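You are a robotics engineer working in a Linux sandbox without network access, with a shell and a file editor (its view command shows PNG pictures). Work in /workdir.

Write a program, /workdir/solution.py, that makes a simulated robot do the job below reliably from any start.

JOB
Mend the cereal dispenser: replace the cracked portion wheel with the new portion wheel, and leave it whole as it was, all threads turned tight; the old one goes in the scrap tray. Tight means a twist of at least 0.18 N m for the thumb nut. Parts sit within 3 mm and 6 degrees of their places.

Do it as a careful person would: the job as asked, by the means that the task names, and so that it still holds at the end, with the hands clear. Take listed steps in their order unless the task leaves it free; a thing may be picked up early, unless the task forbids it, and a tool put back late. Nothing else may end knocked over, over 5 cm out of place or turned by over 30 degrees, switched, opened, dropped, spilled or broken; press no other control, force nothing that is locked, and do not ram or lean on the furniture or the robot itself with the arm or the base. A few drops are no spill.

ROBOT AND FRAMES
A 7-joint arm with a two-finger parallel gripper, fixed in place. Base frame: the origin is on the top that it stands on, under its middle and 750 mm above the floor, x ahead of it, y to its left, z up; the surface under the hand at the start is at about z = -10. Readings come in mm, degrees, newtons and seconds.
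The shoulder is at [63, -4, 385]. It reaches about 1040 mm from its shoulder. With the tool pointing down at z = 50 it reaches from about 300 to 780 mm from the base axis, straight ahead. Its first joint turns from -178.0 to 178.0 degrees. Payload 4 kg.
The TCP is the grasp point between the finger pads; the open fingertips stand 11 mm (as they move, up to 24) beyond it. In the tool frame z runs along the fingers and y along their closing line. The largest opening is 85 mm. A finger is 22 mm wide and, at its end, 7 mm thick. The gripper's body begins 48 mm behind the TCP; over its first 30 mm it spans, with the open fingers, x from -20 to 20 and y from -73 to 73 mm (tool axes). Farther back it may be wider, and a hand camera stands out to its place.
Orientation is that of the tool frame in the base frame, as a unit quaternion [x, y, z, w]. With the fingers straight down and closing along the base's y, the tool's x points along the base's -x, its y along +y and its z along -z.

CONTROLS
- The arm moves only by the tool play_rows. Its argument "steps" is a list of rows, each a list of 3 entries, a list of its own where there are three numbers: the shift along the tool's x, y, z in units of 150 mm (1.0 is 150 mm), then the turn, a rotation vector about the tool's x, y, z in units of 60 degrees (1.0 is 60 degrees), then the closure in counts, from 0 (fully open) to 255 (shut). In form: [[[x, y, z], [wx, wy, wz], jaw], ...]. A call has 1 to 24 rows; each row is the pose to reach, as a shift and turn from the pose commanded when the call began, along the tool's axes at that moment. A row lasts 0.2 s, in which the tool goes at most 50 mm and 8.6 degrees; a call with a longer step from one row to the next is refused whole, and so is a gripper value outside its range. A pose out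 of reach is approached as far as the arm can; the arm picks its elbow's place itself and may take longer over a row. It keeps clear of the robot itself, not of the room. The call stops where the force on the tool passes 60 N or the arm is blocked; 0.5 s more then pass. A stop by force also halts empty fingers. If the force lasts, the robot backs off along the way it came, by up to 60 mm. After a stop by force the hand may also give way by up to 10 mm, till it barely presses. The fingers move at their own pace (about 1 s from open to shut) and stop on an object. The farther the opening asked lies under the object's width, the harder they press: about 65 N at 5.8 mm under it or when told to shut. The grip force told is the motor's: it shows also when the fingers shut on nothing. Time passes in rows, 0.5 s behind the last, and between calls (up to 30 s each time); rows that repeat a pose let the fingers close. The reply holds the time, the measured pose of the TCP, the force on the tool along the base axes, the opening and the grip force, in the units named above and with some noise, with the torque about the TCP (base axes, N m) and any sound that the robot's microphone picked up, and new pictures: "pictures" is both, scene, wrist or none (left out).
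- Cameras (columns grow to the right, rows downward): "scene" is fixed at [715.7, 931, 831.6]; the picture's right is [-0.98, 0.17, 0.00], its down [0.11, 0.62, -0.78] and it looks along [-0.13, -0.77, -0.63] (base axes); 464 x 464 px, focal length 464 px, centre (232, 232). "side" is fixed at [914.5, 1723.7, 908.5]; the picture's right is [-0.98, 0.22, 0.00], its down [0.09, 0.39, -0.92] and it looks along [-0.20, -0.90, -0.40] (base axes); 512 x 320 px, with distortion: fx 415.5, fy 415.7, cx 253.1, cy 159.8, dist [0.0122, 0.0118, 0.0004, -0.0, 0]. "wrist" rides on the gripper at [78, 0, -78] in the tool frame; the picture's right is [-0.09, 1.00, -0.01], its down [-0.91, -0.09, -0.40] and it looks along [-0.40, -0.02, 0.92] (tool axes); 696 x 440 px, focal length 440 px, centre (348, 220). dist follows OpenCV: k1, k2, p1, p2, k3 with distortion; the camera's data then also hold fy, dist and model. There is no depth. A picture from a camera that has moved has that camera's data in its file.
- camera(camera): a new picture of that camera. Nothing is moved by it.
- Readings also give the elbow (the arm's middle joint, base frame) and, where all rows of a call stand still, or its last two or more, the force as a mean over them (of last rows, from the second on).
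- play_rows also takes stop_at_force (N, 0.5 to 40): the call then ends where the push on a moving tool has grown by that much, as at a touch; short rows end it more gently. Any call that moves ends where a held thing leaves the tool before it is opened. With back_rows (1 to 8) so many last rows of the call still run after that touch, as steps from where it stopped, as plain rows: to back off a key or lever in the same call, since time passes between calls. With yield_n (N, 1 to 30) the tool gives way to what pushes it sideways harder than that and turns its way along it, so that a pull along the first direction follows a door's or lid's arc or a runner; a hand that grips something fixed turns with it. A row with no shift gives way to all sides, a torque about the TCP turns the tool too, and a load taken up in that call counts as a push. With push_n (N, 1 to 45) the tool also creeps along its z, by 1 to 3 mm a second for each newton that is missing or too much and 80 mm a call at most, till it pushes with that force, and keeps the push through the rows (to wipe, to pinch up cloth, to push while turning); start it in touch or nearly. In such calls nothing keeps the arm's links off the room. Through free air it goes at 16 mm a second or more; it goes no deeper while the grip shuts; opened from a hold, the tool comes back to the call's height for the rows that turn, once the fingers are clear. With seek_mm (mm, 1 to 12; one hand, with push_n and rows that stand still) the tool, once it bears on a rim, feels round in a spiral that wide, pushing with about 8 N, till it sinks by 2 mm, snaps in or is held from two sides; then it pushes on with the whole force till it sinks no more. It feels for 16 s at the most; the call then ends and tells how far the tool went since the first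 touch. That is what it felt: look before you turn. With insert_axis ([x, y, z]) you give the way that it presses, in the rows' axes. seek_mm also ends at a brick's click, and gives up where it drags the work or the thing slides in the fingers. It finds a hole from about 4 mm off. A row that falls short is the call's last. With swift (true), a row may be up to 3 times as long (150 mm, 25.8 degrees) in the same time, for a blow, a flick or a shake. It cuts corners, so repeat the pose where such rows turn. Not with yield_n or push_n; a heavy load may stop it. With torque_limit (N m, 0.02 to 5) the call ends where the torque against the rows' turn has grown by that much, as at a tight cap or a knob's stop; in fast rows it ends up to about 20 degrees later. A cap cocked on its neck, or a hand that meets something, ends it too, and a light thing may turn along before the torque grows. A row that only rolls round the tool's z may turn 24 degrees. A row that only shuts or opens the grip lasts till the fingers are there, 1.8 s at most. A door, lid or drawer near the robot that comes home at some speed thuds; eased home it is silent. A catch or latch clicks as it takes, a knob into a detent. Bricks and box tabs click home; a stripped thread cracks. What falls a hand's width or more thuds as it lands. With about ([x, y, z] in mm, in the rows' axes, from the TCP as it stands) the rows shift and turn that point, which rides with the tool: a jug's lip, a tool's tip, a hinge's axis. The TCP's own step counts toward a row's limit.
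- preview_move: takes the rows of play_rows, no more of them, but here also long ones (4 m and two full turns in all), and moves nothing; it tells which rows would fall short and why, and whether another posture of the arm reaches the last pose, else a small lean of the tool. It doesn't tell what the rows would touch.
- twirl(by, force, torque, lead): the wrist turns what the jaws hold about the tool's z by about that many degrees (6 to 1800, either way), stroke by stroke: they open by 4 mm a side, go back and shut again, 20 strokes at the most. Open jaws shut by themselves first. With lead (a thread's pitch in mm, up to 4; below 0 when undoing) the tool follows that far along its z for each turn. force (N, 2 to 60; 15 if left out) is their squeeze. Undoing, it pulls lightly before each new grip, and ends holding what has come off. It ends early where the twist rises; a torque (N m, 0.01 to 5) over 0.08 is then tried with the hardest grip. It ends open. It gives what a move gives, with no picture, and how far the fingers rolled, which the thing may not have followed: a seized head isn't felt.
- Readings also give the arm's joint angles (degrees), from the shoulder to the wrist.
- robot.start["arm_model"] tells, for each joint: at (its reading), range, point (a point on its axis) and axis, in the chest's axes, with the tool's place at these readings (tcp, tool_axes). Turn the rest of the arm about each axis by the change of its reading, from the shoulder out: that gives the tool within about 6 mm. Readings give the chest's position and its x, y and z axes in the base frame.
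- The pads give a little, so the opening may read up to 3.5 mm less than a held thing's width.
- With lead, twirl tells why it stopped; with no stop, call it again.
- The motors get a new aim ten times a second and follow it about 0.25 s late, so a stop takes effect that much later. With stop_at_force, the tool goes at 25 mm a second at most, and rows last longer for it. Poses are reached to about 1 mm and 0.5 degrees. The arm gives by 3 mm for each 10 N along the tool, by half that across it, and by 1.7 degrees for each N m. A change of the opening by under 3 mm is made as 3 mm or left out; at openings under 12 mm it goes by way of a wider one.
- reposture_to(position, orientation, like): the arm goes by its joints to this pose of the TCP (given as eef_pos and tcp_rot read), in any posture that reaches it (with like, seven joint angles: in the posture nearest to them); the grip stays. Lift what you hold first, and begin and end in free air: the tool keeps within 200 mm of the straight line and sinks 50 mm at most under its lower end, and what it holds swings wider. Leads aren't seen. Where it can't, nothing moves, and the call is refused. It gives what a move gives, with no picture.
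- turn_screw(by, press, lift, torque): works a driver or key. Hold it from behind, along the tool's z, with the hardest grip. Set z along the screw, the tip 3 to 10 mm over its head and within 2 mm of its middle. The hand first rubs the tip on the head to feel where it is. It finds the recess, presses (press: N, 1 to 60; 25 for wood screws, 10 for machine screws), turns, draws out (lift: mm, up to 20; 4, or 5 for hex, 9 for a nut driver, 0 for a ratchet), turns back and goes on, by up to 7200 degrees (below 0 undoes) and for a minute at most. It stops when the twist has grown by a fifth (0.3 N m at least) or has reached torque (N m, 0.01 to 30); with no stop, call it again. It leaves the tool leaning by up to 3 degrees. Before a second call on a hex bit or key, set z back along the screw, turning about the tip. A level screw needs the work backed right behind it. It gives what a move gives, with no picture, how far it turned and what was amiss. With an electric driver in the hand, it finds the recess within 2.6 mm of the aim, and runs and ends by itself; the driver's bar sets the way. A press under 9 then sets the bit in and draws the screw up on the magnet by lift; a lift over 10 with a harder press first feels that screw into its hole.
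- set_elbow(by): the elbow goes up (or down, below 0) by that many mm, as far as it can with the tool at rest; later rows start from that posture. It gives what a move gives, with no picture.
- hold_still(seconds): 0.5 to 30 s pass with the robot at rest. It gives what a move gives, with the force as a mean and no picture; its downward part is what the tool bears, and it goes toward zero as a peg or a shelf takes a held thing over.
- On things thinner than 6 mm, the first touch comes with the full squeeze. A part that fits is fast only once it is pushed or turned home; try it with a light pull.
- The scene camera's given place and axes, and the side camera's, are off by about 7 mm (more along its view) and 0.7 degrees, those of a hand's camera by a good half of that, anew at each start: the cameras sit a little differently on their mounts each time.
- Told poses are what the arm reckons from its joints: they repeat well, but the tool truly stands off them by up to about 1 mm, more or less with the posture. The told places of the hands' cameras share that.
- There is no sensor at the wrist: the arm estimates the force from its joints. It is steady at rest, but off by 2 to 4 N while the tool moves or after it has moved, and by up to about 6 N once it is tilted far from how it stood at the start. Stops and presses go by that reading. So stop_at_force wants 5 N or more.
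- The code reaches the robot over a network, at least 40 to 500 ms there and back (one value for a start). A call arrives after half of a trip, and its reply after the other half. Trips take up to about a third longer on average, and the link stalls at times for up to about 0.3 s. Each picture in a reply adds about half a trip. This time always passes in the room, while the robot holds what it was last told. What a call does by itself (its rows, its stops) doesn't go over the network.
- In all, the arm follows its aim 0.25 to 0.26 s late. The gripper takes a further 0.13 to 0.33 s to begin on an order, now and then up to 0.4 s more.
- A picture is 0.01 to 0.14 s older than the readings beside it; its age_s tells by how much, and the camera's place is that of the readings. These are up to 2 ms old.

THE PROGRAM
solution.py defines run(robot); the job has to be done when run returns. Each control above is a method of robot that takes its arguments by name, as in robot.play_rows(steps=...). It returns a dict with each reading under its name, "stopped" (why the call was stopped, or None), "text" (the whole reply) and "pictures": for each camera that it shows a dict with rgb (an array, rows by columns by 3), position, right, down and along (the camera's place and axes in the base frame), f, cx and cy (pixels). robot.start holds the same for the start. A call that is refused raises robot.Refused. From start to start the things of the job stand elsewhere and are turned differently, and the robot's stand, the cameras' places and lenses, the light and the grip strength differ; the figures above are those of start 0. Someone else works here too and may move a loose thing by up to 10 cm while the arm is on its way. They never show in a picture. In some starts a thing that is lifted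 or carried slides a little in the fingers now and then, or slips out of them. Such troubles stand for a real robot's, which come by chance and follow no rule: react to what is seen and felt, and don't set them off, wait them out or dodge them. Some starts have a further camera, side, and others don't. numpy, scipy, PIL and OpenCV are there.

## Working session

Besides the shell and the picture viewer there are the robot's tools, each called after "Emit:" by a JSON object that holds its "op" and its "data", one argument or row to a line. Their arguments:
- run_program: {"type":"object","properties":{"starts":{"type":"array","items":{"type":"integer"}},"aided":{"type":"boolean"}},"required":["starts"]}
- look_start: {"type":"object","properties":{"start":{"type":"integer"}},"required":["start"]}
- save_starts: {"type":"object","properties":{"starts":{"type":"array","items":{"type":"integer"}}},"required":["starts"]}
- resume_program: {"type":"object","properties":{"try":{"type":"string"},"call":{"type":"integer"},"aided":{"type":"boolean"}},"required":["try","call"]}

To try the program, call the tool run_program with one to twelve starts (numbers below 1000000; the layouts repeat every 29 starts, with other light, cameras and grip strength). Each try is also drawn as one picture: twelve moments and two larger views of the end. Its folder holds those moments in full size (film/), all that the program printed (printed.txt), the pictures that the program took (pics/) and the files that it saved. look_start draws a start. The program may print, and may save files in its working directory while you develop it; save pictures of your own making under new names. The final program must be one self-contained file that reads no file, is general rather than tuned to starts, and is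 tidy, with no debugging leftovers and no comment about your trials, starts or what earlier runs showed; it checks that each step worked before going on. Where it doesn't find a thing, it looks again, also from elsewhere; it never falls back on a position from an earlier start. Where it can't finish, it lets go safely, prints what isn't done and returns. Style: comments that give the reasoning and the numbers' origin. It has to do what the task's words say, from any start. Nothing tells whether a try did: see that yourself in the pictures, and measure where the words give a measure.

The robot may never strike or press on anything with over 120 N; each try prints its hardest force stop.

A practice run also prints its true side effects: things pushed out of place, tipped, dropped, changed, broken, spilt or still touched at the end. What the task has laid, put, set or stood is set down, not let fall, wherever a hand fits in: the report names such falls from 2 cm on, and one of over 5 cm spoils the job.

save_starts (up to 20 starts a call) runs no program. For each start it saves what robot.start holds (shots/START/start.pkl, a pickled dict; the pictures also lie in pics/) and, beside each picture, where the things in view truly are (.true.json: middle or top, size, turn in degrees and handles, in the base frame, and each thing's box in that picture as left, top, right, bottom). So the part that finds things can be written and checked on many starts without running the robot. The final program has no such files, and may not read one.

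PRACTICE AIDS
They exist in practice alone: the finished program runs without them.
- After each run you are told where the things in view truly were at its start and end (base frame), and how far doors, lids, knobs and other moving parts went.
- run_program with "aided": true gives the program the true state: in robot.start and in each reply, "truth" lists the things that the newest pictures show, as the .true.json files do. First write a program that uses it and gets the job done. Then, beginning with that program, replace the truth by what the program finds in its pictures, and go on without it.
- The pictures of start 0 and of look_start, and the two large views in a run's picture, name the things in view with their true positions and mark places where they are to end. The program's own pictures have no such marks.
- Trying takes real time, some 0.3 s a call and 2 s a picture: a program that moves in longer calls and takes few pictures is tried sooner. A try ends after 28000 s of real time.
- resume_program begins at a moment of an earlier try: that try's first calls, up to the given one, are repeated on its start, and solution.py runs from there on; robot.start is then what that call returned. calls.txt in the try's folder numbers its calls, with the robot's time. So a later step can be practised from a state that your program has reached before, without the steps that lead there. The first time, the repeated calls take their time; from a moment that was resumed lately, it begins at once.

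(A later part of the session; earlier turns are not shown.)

```bash
cd /workdir && cat src/70_job.py
```

```text
# ---------------------------------------------------------------- the thumb nut

class Thread:
    """Runs the thumb nut off and on with strokes of the wrist."""

    PITCH = 1.25  # M8, as measured from the nut's rise
    LENGTH = 8.0  # how far the nut runs on it
    # Five and a half of its eight lobes: pads that slip all the way end on crests, which shows in the opening.
    STROKE = 247.5
    STROKES = 16  # LENGTH takes ten; the rest allows for pads that slip
    CREST = 0.6  # the opening is 1.6 mm wider over two crests than between them, and is good to 0.3
    # The nut needs 0.18 N m. The torque estimate is good to about 0.25 N m, hence the margin.
    TIGHT = 0.55

    def __init__(self, hand, nut):
        self.hand, self.arm, self.nut = hand, hand.arm, nut

    def tool(self, z, twist):
        axis = self.hand.table.axis
        return pointing_down(axis, z, bearing(axis) + twist)

    def regrip(self, z, twist, squeeze):
        """Opens, swings the hand to about that twist by whole lobes, and squeezes by so many mm.

        Gives the torque that is read with the fingers free.
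        """
        arm, width = self.arm, self.hand.eye.scale * self.nut.width
        swing = self.nut.period * round((arm.twist - twist) / self.nut.period)
        end = self.tool(z, arm.twist - swing)
        arm.grip(width + 10)
        if swing:
            arm.roll(swing, 0, 23)
        arm.go(end)
        slack = arm.reply["torque"][2]
        arm.grip(width - squeeze)
        self.hand.check_grip()
        return slack

    def holds(self):
        """Whether the nut is on its thread. Then it resists a pull, and the arm gives instead of rising."""
        arm, start = self.arm, self.arm.pose[2, 3]
        for pull in range(3):
            arm.go(shifted(arm.pose, z=3 if pull else 6), step=3)
            self.hand.check_grip()
            trace("pull", arm.pose[2, 3] - start, arm.reply["force"])
            if arm.pose[2, 3] > start + 2.5 or arm.reply["force"][2] < -6:
                break
        return arm.pose[2, 3] <= start + 2.5

    def undo(self):
        """Grips the nut where it sits on the spindle, unscrews it and lifts it off."""
        hand, arm, nut = self.hand, self.arm, self.nut
        z, home = ((pose @ next(hand.grasps(nut))[0])[2, 3] for pose in (nut.pose, nut.home))
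        flats = yaw_of(nut.pose) + nut.period / 2 - bearing(hand.table.axis)
        first = wrapped(flats + self.STROKE / 2, nut.period) - self.STROKE / 2
        arm.opening = hand.eye.scale * nut.width + hand.GAP
        hand.travel(self.tool(z + 50, first))
        if not hand.straddle(nut, self.tool(z, first)):
            raise Trouble("the fingers do not get round the thumb nut")
        hand.close_on(nut)
        for _ in range(self.STROKES):
            arm.roll(-self.STROKE, self.PITCH, 23)
            if not self.holds():
                arm.grip(0)
                hand.lift(10)
                return
            z = min(z + self.PITCH * self.STROKE / 360, home + self.LENGTH)
            self.regrip(z, first, 3)
        raise Trouble("the thumb nut does not come off")

    def do_up(self):
        """Starts the held nut on its thread, runs it down and tightens it."""
        hand, arm, nut = self.hand, self.arm, self.nut
        goal = upright(hand.table.axis, nut.home[2, 3], yaw_of(self.tool(0, self.STROKE / 2) @ hand.hold))
        for _ in hand.offer(goal, self.LENGTH + 4):
            z = arm.pose[2, 3]
            arm.go(shifted(arm.pose, z=-1))  # 3 N more, so that the thread takes
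            arm.roll(self.STROKE, self.PITCH, 23)
            if self.holds():
                break
        lowest, flats, turned = z - self.LENGTH, arm.width, self.STROKE
        for _ in range(self.STROKES):
            z = max(z - self.PITCH * turned / 360, lowest)
            # A fast stroke runs on after its stop, so the grip is light: the pads slip before the thread strips.
            self.regrip(z, self.STROKE / 2, 3)
            before = arm.twist
            free = arm.roll(self.STROKE, self.PITCH, 23, torque_limit=0.5) and arm.width < flats + self.CREST
            turned = before - arm.twist
            trace("stroke", free, turned, arm.reply["torque"], arm.reply["force"], arm.width)
            if not free and self.tighten(max(z - self.PITCH * turned / 360, lowest)):
                if z > lowest + self.LENGTH / 2:
                    raise Trouble("the thumb nut jams high on its thread")
                hand.let_go(nut.home)
                hand.check_seat(nut)
                return
        raise Trouble("the thumb nut does not get tight")

    def tighten(self, z):
        """Turns on in small steps with the hardest grip. True once the nut resists enough.

        A weak grip gives before TIGHT is reached, and the lobes force the pads apart. That
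        takes 0.3 N m or more as well: 35 N or more on lobes that stand 9 mm apart.
        """
        arm = self.arm
        slack, narrowest, twist = self.regrip(z, 40, WIDEST), arm.width, 0.0
        for _ in range(60):  # two lobes
            arm.roll(1.5 if twist < self.TIGHT / 2 else 0.75, self.PITCH, 0.75)  # 1.5 degrees add up to 0.7 N m
            twist, narrowest = arm.reply["torque"][2] - slack, min(narrowest, arm.width)
            trace("tighten", twist, arm.twist, arm.width)
            if twist > self.TIGHT or (twist > self.TIGHT / 2 and arm.width > narrowest + self.CREST):
                return True
        return False


# ---------------------------------------------------------------- the job

class Repair:
    """The steps of the job."""

    def __init__(self, robot):
        self.robot = robot
        *parts, self.cup = make_parts()
        self.lid, self.hopper, self.nut, self.stirrer, self.baffle, self.old, self.new = parts
        self.hand = Hand(robot, parts)
        self.arm, self.eye = self.hand.arm, self.hand.eye
        self.thread = Thread(self.hand, self.nut)
        self.sightings = []  # what Eye.calibrate goes by

    def walk_round(self, part, place, z, far):
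        """Views of a seated part from three sides and from above. Notes where it is found in them."""
        side, views = 1 if self.arm.twist > 0 else -1, []
        for twist, lean, distance in ((90, 20, far), (0, 0, far - 30), (-90, 20, far), (-30, -20, far)):
            views.append(self.hand.look_at(place, z + part.shape.level, distance, side * twist, side * lean))
            if part.home is None:
                pose = self.eye.find(views[-1], part, place, z, 60, Eye.ROUGH)
            else:
                pose, _ = self.eye.refine(views[-1], part, part.home, Eye.STANDING / 2)
            trace("walk", part, pose)
            if pose is not None:
                self.sightings.append((part, views[-1], pose))
        return views

    def find_dispenser(self):
        """Finds the lid, first where the room's cameras suggest. Gives the views taken of it."""
        afar = [View(picture) for name, picture in self.robot.start["pictures"].items() if name != "wrist"]
        all_round = [BASE + out * toward(angle) for out in (430, 620) for angle in range(-100, 101, 25)]
        z = self.eye.level(self.lid.seat)
        for guess in dispenser_guesses(afar) + all_round:
            view = self.hand.look_at(guess, z, 310, 110 if self.arm.twist > 0 else -110)
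            pose = self.eye.find(view, self.lid, guess, z, 160, Eye.ROUGH)
            trace("guess", guess, pose)
            if pose is None:
                continue
            self.sightings = [(self.lid, view, pose)]
            views = [view] + self.walk_round(self.lid, pose[:2, 3], z, 220)
            poses = len(self.sightings) >= 4 and self.eye.calibrate(self.sightings)
            if poses:
                return poses[self.lid][:2, 3], views
        raise Trouble("the dispenser is nowhere to be seen")

    def centre_on(self, axis):
        """Takes a newly measured axis and new heights for the seats and for the parts on them."""
        self.hand.table.axis, self.hand.table.z = axis, self.eye.table
        for part in self.hand.parts:
            seated = part is not self.new and (part.pose is None or self.hand.seated(part))
            known = part.pose if seated else part.home
            part.home = upright(axis, self.eye.level(part.seat), 0 if known is None else yaw_of(known))
            if seated:
                part.pose = part.home
        trace("centre", axis, self.eye.scale, self.eye.table, self.eye.fault)

    def survey(self):
        """Measures the dispenser, maps the table, and sees that the new wheel and the tray are there."""
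        hand = self.hand
        self.arm.unfold()
        axis, views = self.find_dispenser()
        side = 1 if self.arm.twist > 0 else -1
        views.append(hand.look_at(axis, self.eye.level(self.lid.seat), 310, 110 * side))
        for way in (side, -side):  # a high view of the table on either side of the dispenser
            angle = bearing(axis) - 20 * way
            self.arm.go(drawn_in(pointing_down(BASE + 470 * toward(angle), 450, angle + 70 * way)))
            views.append(hand.look())
        for view in views:
            view.pose = view.told @ self.eye.fault
        hand.table = Table(self.eye.table, axis, views)
        self.centre_on(axis)
        if not any(hand.spot(self.new, view, axis, 450) for view in views[::-1]):
            hand.locate(self.new, axis)
        self.find_tray(axis, views[::-1])
        for _ in chain([None], hand.search(axis)):  # more of the table is looked at until there is room
            hand.berths.clear()
            if all(hand.reserve(part) for part in (self.hopper, self.baffle, self.lid, self.stirrer, self.nut)):
                break
        else:
            raise Trouble("there is no room on the table for the parts")
        trace("survey", self.new.pose, hand.table.tray, hand.table.heights)

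    def find_tray(self, near, views=()):
        """Notes where the tray is now. Gives the view that shows it."""
        for view in chain(views, (view for view, _ in self.hand.search(near))):
            middle = self.hand.table.tray_in(view)
            if middle is not None:
                self.hand.table.tray = middle
                return view
        raise Trouble("the scrap tray is nowhere to be seen")

    def measure(self, part, *others):
        """Measures the axis anew on a part that has come to light, and how the others are turned."""
        self.sightings = [sighting for sighting in self.sightings if sighting[0] is not part]
        views = self.walk_round(part, self.hand.table.axis, self.eye.level(part.seat), 230)
        poses = sum(seen is part for seen, _, _ in self.sightings) >= 2 and self.eye.calibrate(self.sightings)
        if not poses:
            raise Trouble(f"the {part.name} can't be made out")
        part.pose = poses[part]
        self.centre_on(poses.get(self.cup, poses[self.lid])[:2, 3])
        for view in views:
            self.hand.table.add(view)
        axis = self.hand.table.axis
        for other in others:  # they are known to be there and are partly hidden, so less support will do
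            poses = (self.eye.find(view, other, axis, other.home[2, 3], 10, least=0.4) for view in views)
            yaws = np.array([yaw_of(pose) for pose in poses if pose is not None])
            trace("yaws", other, yaws)
            if len(yaws):
                yaw = heading(toward(yaws * 360 / other.period).sum(0)) * other.period / 360
                other.pose = other.home = upright(axis, other.home[2, 3], yaw)

    def fetch(self, part):
        """Gets a part into the fingers, wherever it is."""
        if part.pose is None:
            self.hand.locate(part, self.arm.pose[:2, 3])
        if part is self.nut and self.hand.seated(part):
            self.thread.undo()
        else:
            self.hand.take(part)

    def take_off(self, part):
        self.fetch(part)
        self.hand.park()

    def put_on(self, part):
        self.fetch(part)
        if part is self.nut:
            self.thread.do_up()
        else:
            self.hand.seat()

    def note_inside(self):
        """Sees how the parts under the hopper are turned, so that they can go back as they were."""
        self.baffle.home = None
        self.measure(self.baffle, self.nut, self.stirrer)
        self.cup.home = upright(self.hand.table.axis, self.eye.level(self.cup.seat), yaw_of(self.baffle.home))

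    def note_cup(self):
        """Measures the cup, whose two posts take the baffle plate's tab, and the old wheel in it."""
        self.measure(self.cup, self.old)
        self.baffle.home[:3, :3] = self.cup.pose[:3, :3]
        self.new.home = self.old.home

    def scrapped(self):
        """Looks whether the old wheel stands in the tray, where it can't be 35 mm off the middle."""
        hand, table = self.hand, self.hand.table
        closer = (hand.look_at(table.tray, table.z, 300, twist) for twist in (0, 90))
        views = chain([self.find_tray(table.tray)], closer)
        seen = any(hand.spot(self.old, view, table.tray, 35, Eye.SURE) for view in views)
        return seen and norm(self.old.pose[:2, 3] - table.tray) < 35 and tilt_of(self.old.pose) < 6

    def scrap(self):
        self.find_tray(self.hand.table.tray)
        self.fetch(self.old)
        self.hand.set_down(self.hand.table.tray)
        if not self.scrapped():
            raise Trouble("the cracked wheel is not in the tray")

    def check_scrap(self):
        if not self.scrapped():
            self.scrap()

    def steps(self):
        """The job's steps in their order, each with its name."""
        outer, inner = [self.lid, self.hopper], [self.nut, self.stirrer, self.baffle]
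        return [("find the dispenser, the new wheel and the tray", self.survey),
                *[(f"take off the {part.name}", partial(self.take_off, part)) for part in outer],
                ("note how the inner parts sit", self.note_inside),
                *[(f"take off the {part.name}", partial(self.take_off, part)) for part in inner],
                ("note how the old wheel sits", self.note_cup),
                ("scrap the cracked wheel", self.scrap),
                *[(f"put on the {part.name}", partial(self.put_on, part)) for part in [*outer, *inner, self.new][::-1]],
                ("leave the cracked wheel in the tray", self.check_scrap)]

    def persist(self, name, step):
        """Does a step, and begins it again after a mishap. True once it has worked; the hand ends empty."""
        for _ in range(5):
            try:
                step()
                return True
            except Trouble as trouble:
                print(f"Could not {name}: {trouble}.")
                trace("trouble", str(trouble))
                with suppress(Trouble):
                    self.hand.recover()
        return False


def run(robot):
    repair = Repair(robot)
    steps = repair.steps()
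    for count, (name, step) in enumerate(steps):
        if repair.persist(name, step):
            continue
        # A lost old wheel is no reason to leave the dispenser in pieces; the last step looks for it again.
        if step != repair.scrap or repair.hand.seated(repair.old):
            print("Giving up. Not done: " + "; ".join(name for name, _ in steps[count:]) + ".")
            return
    print("The dispenser is mended, and the cracked wheel is in the scrap tray.")
```

```bash
cd /workdir && cat dev/harness.py dev/hs.py dev/all.py dev/t_far.py dev/sub.py; ls runs | tail -30
```

```text
# ---- development harness
import pickle, traceback, time as _time
np.set_printoptions(suppress=True, precision=2, linewidth=170)
class _Tap:
    def __init__(s, robot):
        s._r = robot; s.start = robot.start; s.Refused = robot.Refused; s.log = [('start', {}, robot.start)]
        s.truth = {t['name']: t for t in robot.start.get('truth', [])}
    def __getattr__(s, name):
        def call(**kw):
            if name == 'play_rows' and DUE and len(kw['steps']) > 6:
                part = DUE.pop(); st = kw['steps']; k = int(RNG.integers(1, len(st) - 2)); w = s.log[-1][2].get('width', 30)
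                jaw = int(255 * (1 - (w + 3.5) / 85))
                s._r.play_rows(steps=st[:k] + [[a, b, jaw] for a, b, _ in st[k:k + 3]])
                r = dict(s._r.play_rows(steps=[[[0, 0, 0], [0, 0, 0], jaw]] * 3))
                r = dict(s._r.play_rows(steps=[[[0, 0, 0], [0, 0, 0], 255]]), stopped='test drop of %s in row %d of %d' % (part.name, k, len(st)))
            else:
                r = getattr(s._r, name)(**kw)
            s.log.append((name, kw, r))
            s.truth.update({t['name']: t for t in r.get('truth', []) or []})
            for line in r['text'].split('\n'):
                if line.startswith(('sound', 'heard')) or 'out of reach' in line: print('   [%d] %s' % (len(s.log) - 1, line[:200]))
            if r['stopped'] and 'grew' not in r['stopped'] and 'stop_at_force' not in kw: print('   [%d] t=%.0f STOP %s' % (len(s.log) - 1, r['time'], r['stopped'][:90]))
            return r
        return call
_run = run
DUE = []; DROPS = {}; CARRIES = {}
_travel = Hand.travel
def _travel2(self, tool):
    if self.held and norm((tool - self.arm.pose)[:2, 3]) > 60:
        n = CARRIES[self.held.name] = CARRIES.get(self.held.name, 0) + 1
        if n in DROPS.get(self.held.name, ()): DUE.append(self.held)
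    try: _travel(self, tool)
    finally: DUE.clear()
Hand.travel = _travel2
TRACE = []; DATA = True
def trace(*a):
    TRACE.append((len(TAP.log) - 1,) + tuple(x.name if isinstance(x, Part) else np.array(x) if isinstance(x, np.ndarray) else x for x in a))
def dbg(*a):
    print('   [%d] t=%.0f' % (len(TAP.log) - 1, TAP.log[-1][2].get('time', -1)), *a)
def run(robot):
    global TAP, RNG
    RNG = np.random.default_rng(int(robot.start['pictures']['wrist']['rgb'].sum()))
    TAP = _Tap(robot); t0 = _time.time()
    try:
        _run(TAP)
    except Exception:
        print('CRASH', traceback.format_exc().strip().split('\n')[-1][:120]); open('crash.txt', 'w').write(traceback.format_exc())
    print('real %.0f s, cpu %.0f, calls %d' % (_time.time() - t0, _time.process_time(), len(TAP.log) - 1)); pickle.dump(TRACE, open('trace.pkl', 'wb'))
    log = []
    for n, kw, r in TAP.log:
        r = dict(r); r['pictures'] = {k: {a: b for a, b in p.items() if a != 'rgb'} for k, p in (r.get('pictures') or {}).items()}
        log.append((n, kw, r))
    pickle.dump(log, open('log.pkl', 'wb'))
"""far search test: t_far.py runs..."""
exec(open('/workdir/dev/tl.py').read().split("if __name__")[0])
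import collections,time
def setup(L,TR,i):
    h=Hand.__new__(Hand); h.eye=Eye(); *h.parts,cup=make_parts(); h.held=None
    c=[t for t in TR if t[1]=='centre' and t[0]<=i][-1]; h.eye.scale,h.eye.table,h.eye.fault=c[3:6]
    if not hasattr(L,'table'):
        i0=[t for t in TR if t[1]=='centre'][0][0]
        L.table=Table(c[4],c[2],[L.view(j,c[5]) for j in L.idx if 0<j<=i0])
        L.table.tray=[t for t in TR if t[1]=='survey'][0][3]
    h.table=L.table
    T={}
    for j in range(i+1): T.update(L.truth(j))
    for p in h.parts:
        t=T.get(TN[p.name])
        if t is None: continue
        xy=np.array(t['centre'][:2]); yaw=t['yaw']
        if p.name=='baffle plate': xy=xy-8.7*h.eye.scale*toward(yaw+90)
        if p.name=='stirrer': xy=xy-10*h.eye.scale*toward(yaw)
        p.pose=upright(xy,t['foot_top_z'][0],yaw)
    return h
import glob,sys,pickle,json
sys.path.insert(0,'/workdir/dev')
from truth import start_truth
for _f in sorted(glob.glob('/workdir/src/*.py')):
    exec(compile(open(_f).read(),_f,'exec'))
np.set_printoptions(suppress=True,precision=2,linewidth=170)
class Log:
    """calls of a run; .views[i] for camera calls"""
    def __init__(s,d):
        s.d=glob.glob(f'/workdir/runs/{d}')[0]; s.log=pickle.load(open(s.d+'/log.pkl','rb'))
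        s.start=int(s.d.split('start')[-1].split('_')[0])
        files=sorted([f for f in glob.glob(s.d+'/pics/*_wrist.png')],key=lambda f:int(f.split('/')[-1].split('_')[0]))
        s.idx=[i for i,(n,kw,r) in enumerate(s.log) if 'wrist' in r['pictures']]
        s.files=dict(zip(s.idx[::-1],files[::-1]))
    def state(s,i):
        while 'eef_pos' not in s.log[i][2]: i-=1
        r=s.log[i][2]; return frame(r['eef_pos'],Rotation.from_quat(r['tcp_rot']).as_matrix()),r['width']
    def truth(s,i): return {t['name']:t for t in s.log[i][2].get('truth',[])}
    def view(s,i,fault=np.eye(4)):
        v=View(dict(s.log[i][2]['pictures']['wrist'],rgb=cv2.imread(s.files[i])[:,:,::-1])); v.tool,w=s.state(i)
        v.pose=v.told@fault; v.hide_fingers(v.tool,w); v.n=i; return v
def overlay(v,ms=(),text='',sc=1,gain=4):
    im=np.ascontiguousarray(255*np.clip(v.rgb[:,:,::-1]/255,0,1)**.75); im[v.open<1]=im[v.open<1]*(1,.7,1)
    im=cv2.resize(im.astype(np.uint8),None,fx=sc,fy=sc,interpolation=cv2.INTER_AREA if sc<1 else cv2.INTER_CUBIC)
    for part,pose,scale in ms:
        m=Match(v,part,pose,scale,6); r=m.misses(pose,scale); uv=v.pixels(carried(pose,m.points*scale))
        for p,n,e in zip(uv,m.normal,r):
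            q=p-n*e*(gain if abs(e)<1.6 else 1)
            cv2.line(im,tuple(np.int32(((p+.5)*sc-.5)*16)),tuple(np.int32(((q+.5)*sc-.5)*16)),(0,255,0) if abs(e)<1.6 else (255,255,0),1,cv2.LINE_AA,4)
    cv2.putText(im,text,(5,15),0,.5,(0,255,255)); return im
def sheet(ims,cols,name='/workdir/v/m.png'):
    ims=list(ims)
    while len(ims)%cols: ims.append(ims[0]*0)
    cv2.imwrite(name,np.vstack([np.hstack(ims[i:i+cols]) for i in range(0,len(ims),cols)]))
TRUE_S=None
def trace(*a): pass
"""far search test: t_far.py runs..."""
exec(open('/workdir/dev/tl.py').read().split("if __name__")[0])
import collections,time
def setup(L,TR,i):
    h=Hand.__new__(Hand); h.eye=Eye(); *h.parts,cup=make_parts(); h.held=None
    c=[t for t in TR if t[1]=='centre' and t[0]<=i][-1]; h.eye.scale,h.eye.table,h.eye.fault=c[3:6]
    if not hasattr(L,'table'):
        i0=[t for t in TR if t[1]=='centre'][0][0]
        L.table=Table(c[4],c[2],[L.view(j,c[5]) for j in L.idx if 0<j<=i0])
        L.table.tray=[t for t in TR if t[1]=='survey'][0][3]
    h.table=L.table
    T={}
    for j in range(i+1): T.update(L.truth(j))
    for p in h.parts:
        t=T.get(TN[p.name])
        if t is None: continue
        xy=np.array(t['centre'][:2]); yaw=t['yaw']
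        if p.name=='baffle plate': xy=xy-8.7*h.eye.scale*toward(yaw+90)
        if p.name=='stirrer': xy=xy-10*h.eye.scale*toward(yaw)
        p.pose=upright(xy,t['foot_top_z'][0],yaw)
    for p in h.parts: p.home=upright(c[2],h.eye.level(p.seat))
    return h
if __name__=='__main__':
    S=collections.defaultdict(collections.Counter); ims=[]; SUP=collections.defaultdict(list); t0=time.time()
    only=[a[1:] for a in sys.argv[1:] if a[0]=='+']
    for d in sorted(sum([glob.glob('/workdir/runs/%s*'%a) for a in sys.argv[1:] if a[0]!='+'],[])):
        L=Log(d.split('/')[-1]); TR=pickle.load(open(L.d+'/trace.pkl','rb'))
        dn=[t[0] for t in TR if t[1]=='down']
        if len(dn)<5: continue
        ids=[i for i in L.idx if i>dn[4] and L.state(i)[0][2,3]>270]
        for i in ids[:12]:
            h=setup(L,TR,i); v=L.view(i,h.eye.fault); h.table.add(v)
            e,a=v.pose[:3,3],v.pose[:3,2]; mid=(e+a*(h.eye.table-e[2])/a[2])[:2]
            for p in h.parts:
                if p.pose is None or h.seated(p) or (only and not any(o in p.name for o in only)): continue
                true=p.pose; p.pose=None
                ring=carried(true,raised(arc(p.shape.radius*.9),p.shape.height*.7))
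                vis=sample(v.open,v.pixels(ring)[None]).mean()>.95 and norm(true[:2,3]-mid)<250 and h.table.at(h.table.in_sight(v),ring).mean()>.7
                ok=h.spot(p,v,mid,260)
                res='right' if ok and norm((p.pose-true)[:2,3])<8 else 'FALSE' if ok else 'MISS' if vis else 'absent'
                S[p.name][res]+=1
                if ok: SUP[p.name,res].append(h.eye.fit(v,p,p.pose,Eye.STANDING/30)[1])
                if res.isupper():
                    ims.append(overlay(v,[(p,p.pose if ok else true,h.eye.scale)],'%s %d %s %s %.2f'%(d[-2:],i,p.name,res,h.eye.fit(v,p,p.pose if ok else true,Eye.STANDING/3)[1]),.5,1))
                p.pose=true
    for k,c in S.items(): print(k,dict(c))
    for k,c in sorted(SUP.items()): print(k,np.sort(c)[:8] if k[1]=='right' else np.sort(c)[::-1][:8])
    print('%.0f s'%(time.time()-t0))
    if ims: sheet(ims[::(len(ims)+15)//16],4)
def sub(p,*pairs):
    s=open(p).read()
    for a,b in pairs:
        assert a in s,(p,a)
        s=s.replace(a,b)
    open(p,'w').write(s)
def between(p,a,b,new):
    s=open(p).read(); i=s.index(a); j=s.index(b,i) if b else len(s)
    open(p,'w').write(s[:i]+new+s[j:])
037_start5042
037_start5046
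037_start5049
037_start5057
037_start5078
037_start5080
037_start5088
037_start5098
038_start13
038_start16
038_start22
038_start5
039_start39
039_start48
039_start56
039_start77
040_start100
040_start101
040_start102
040_start103
040_start104
040_start105
040_start106
040_start107
040_start108
040_start97
040_start98
040_start99
041_start102
041_start98
```

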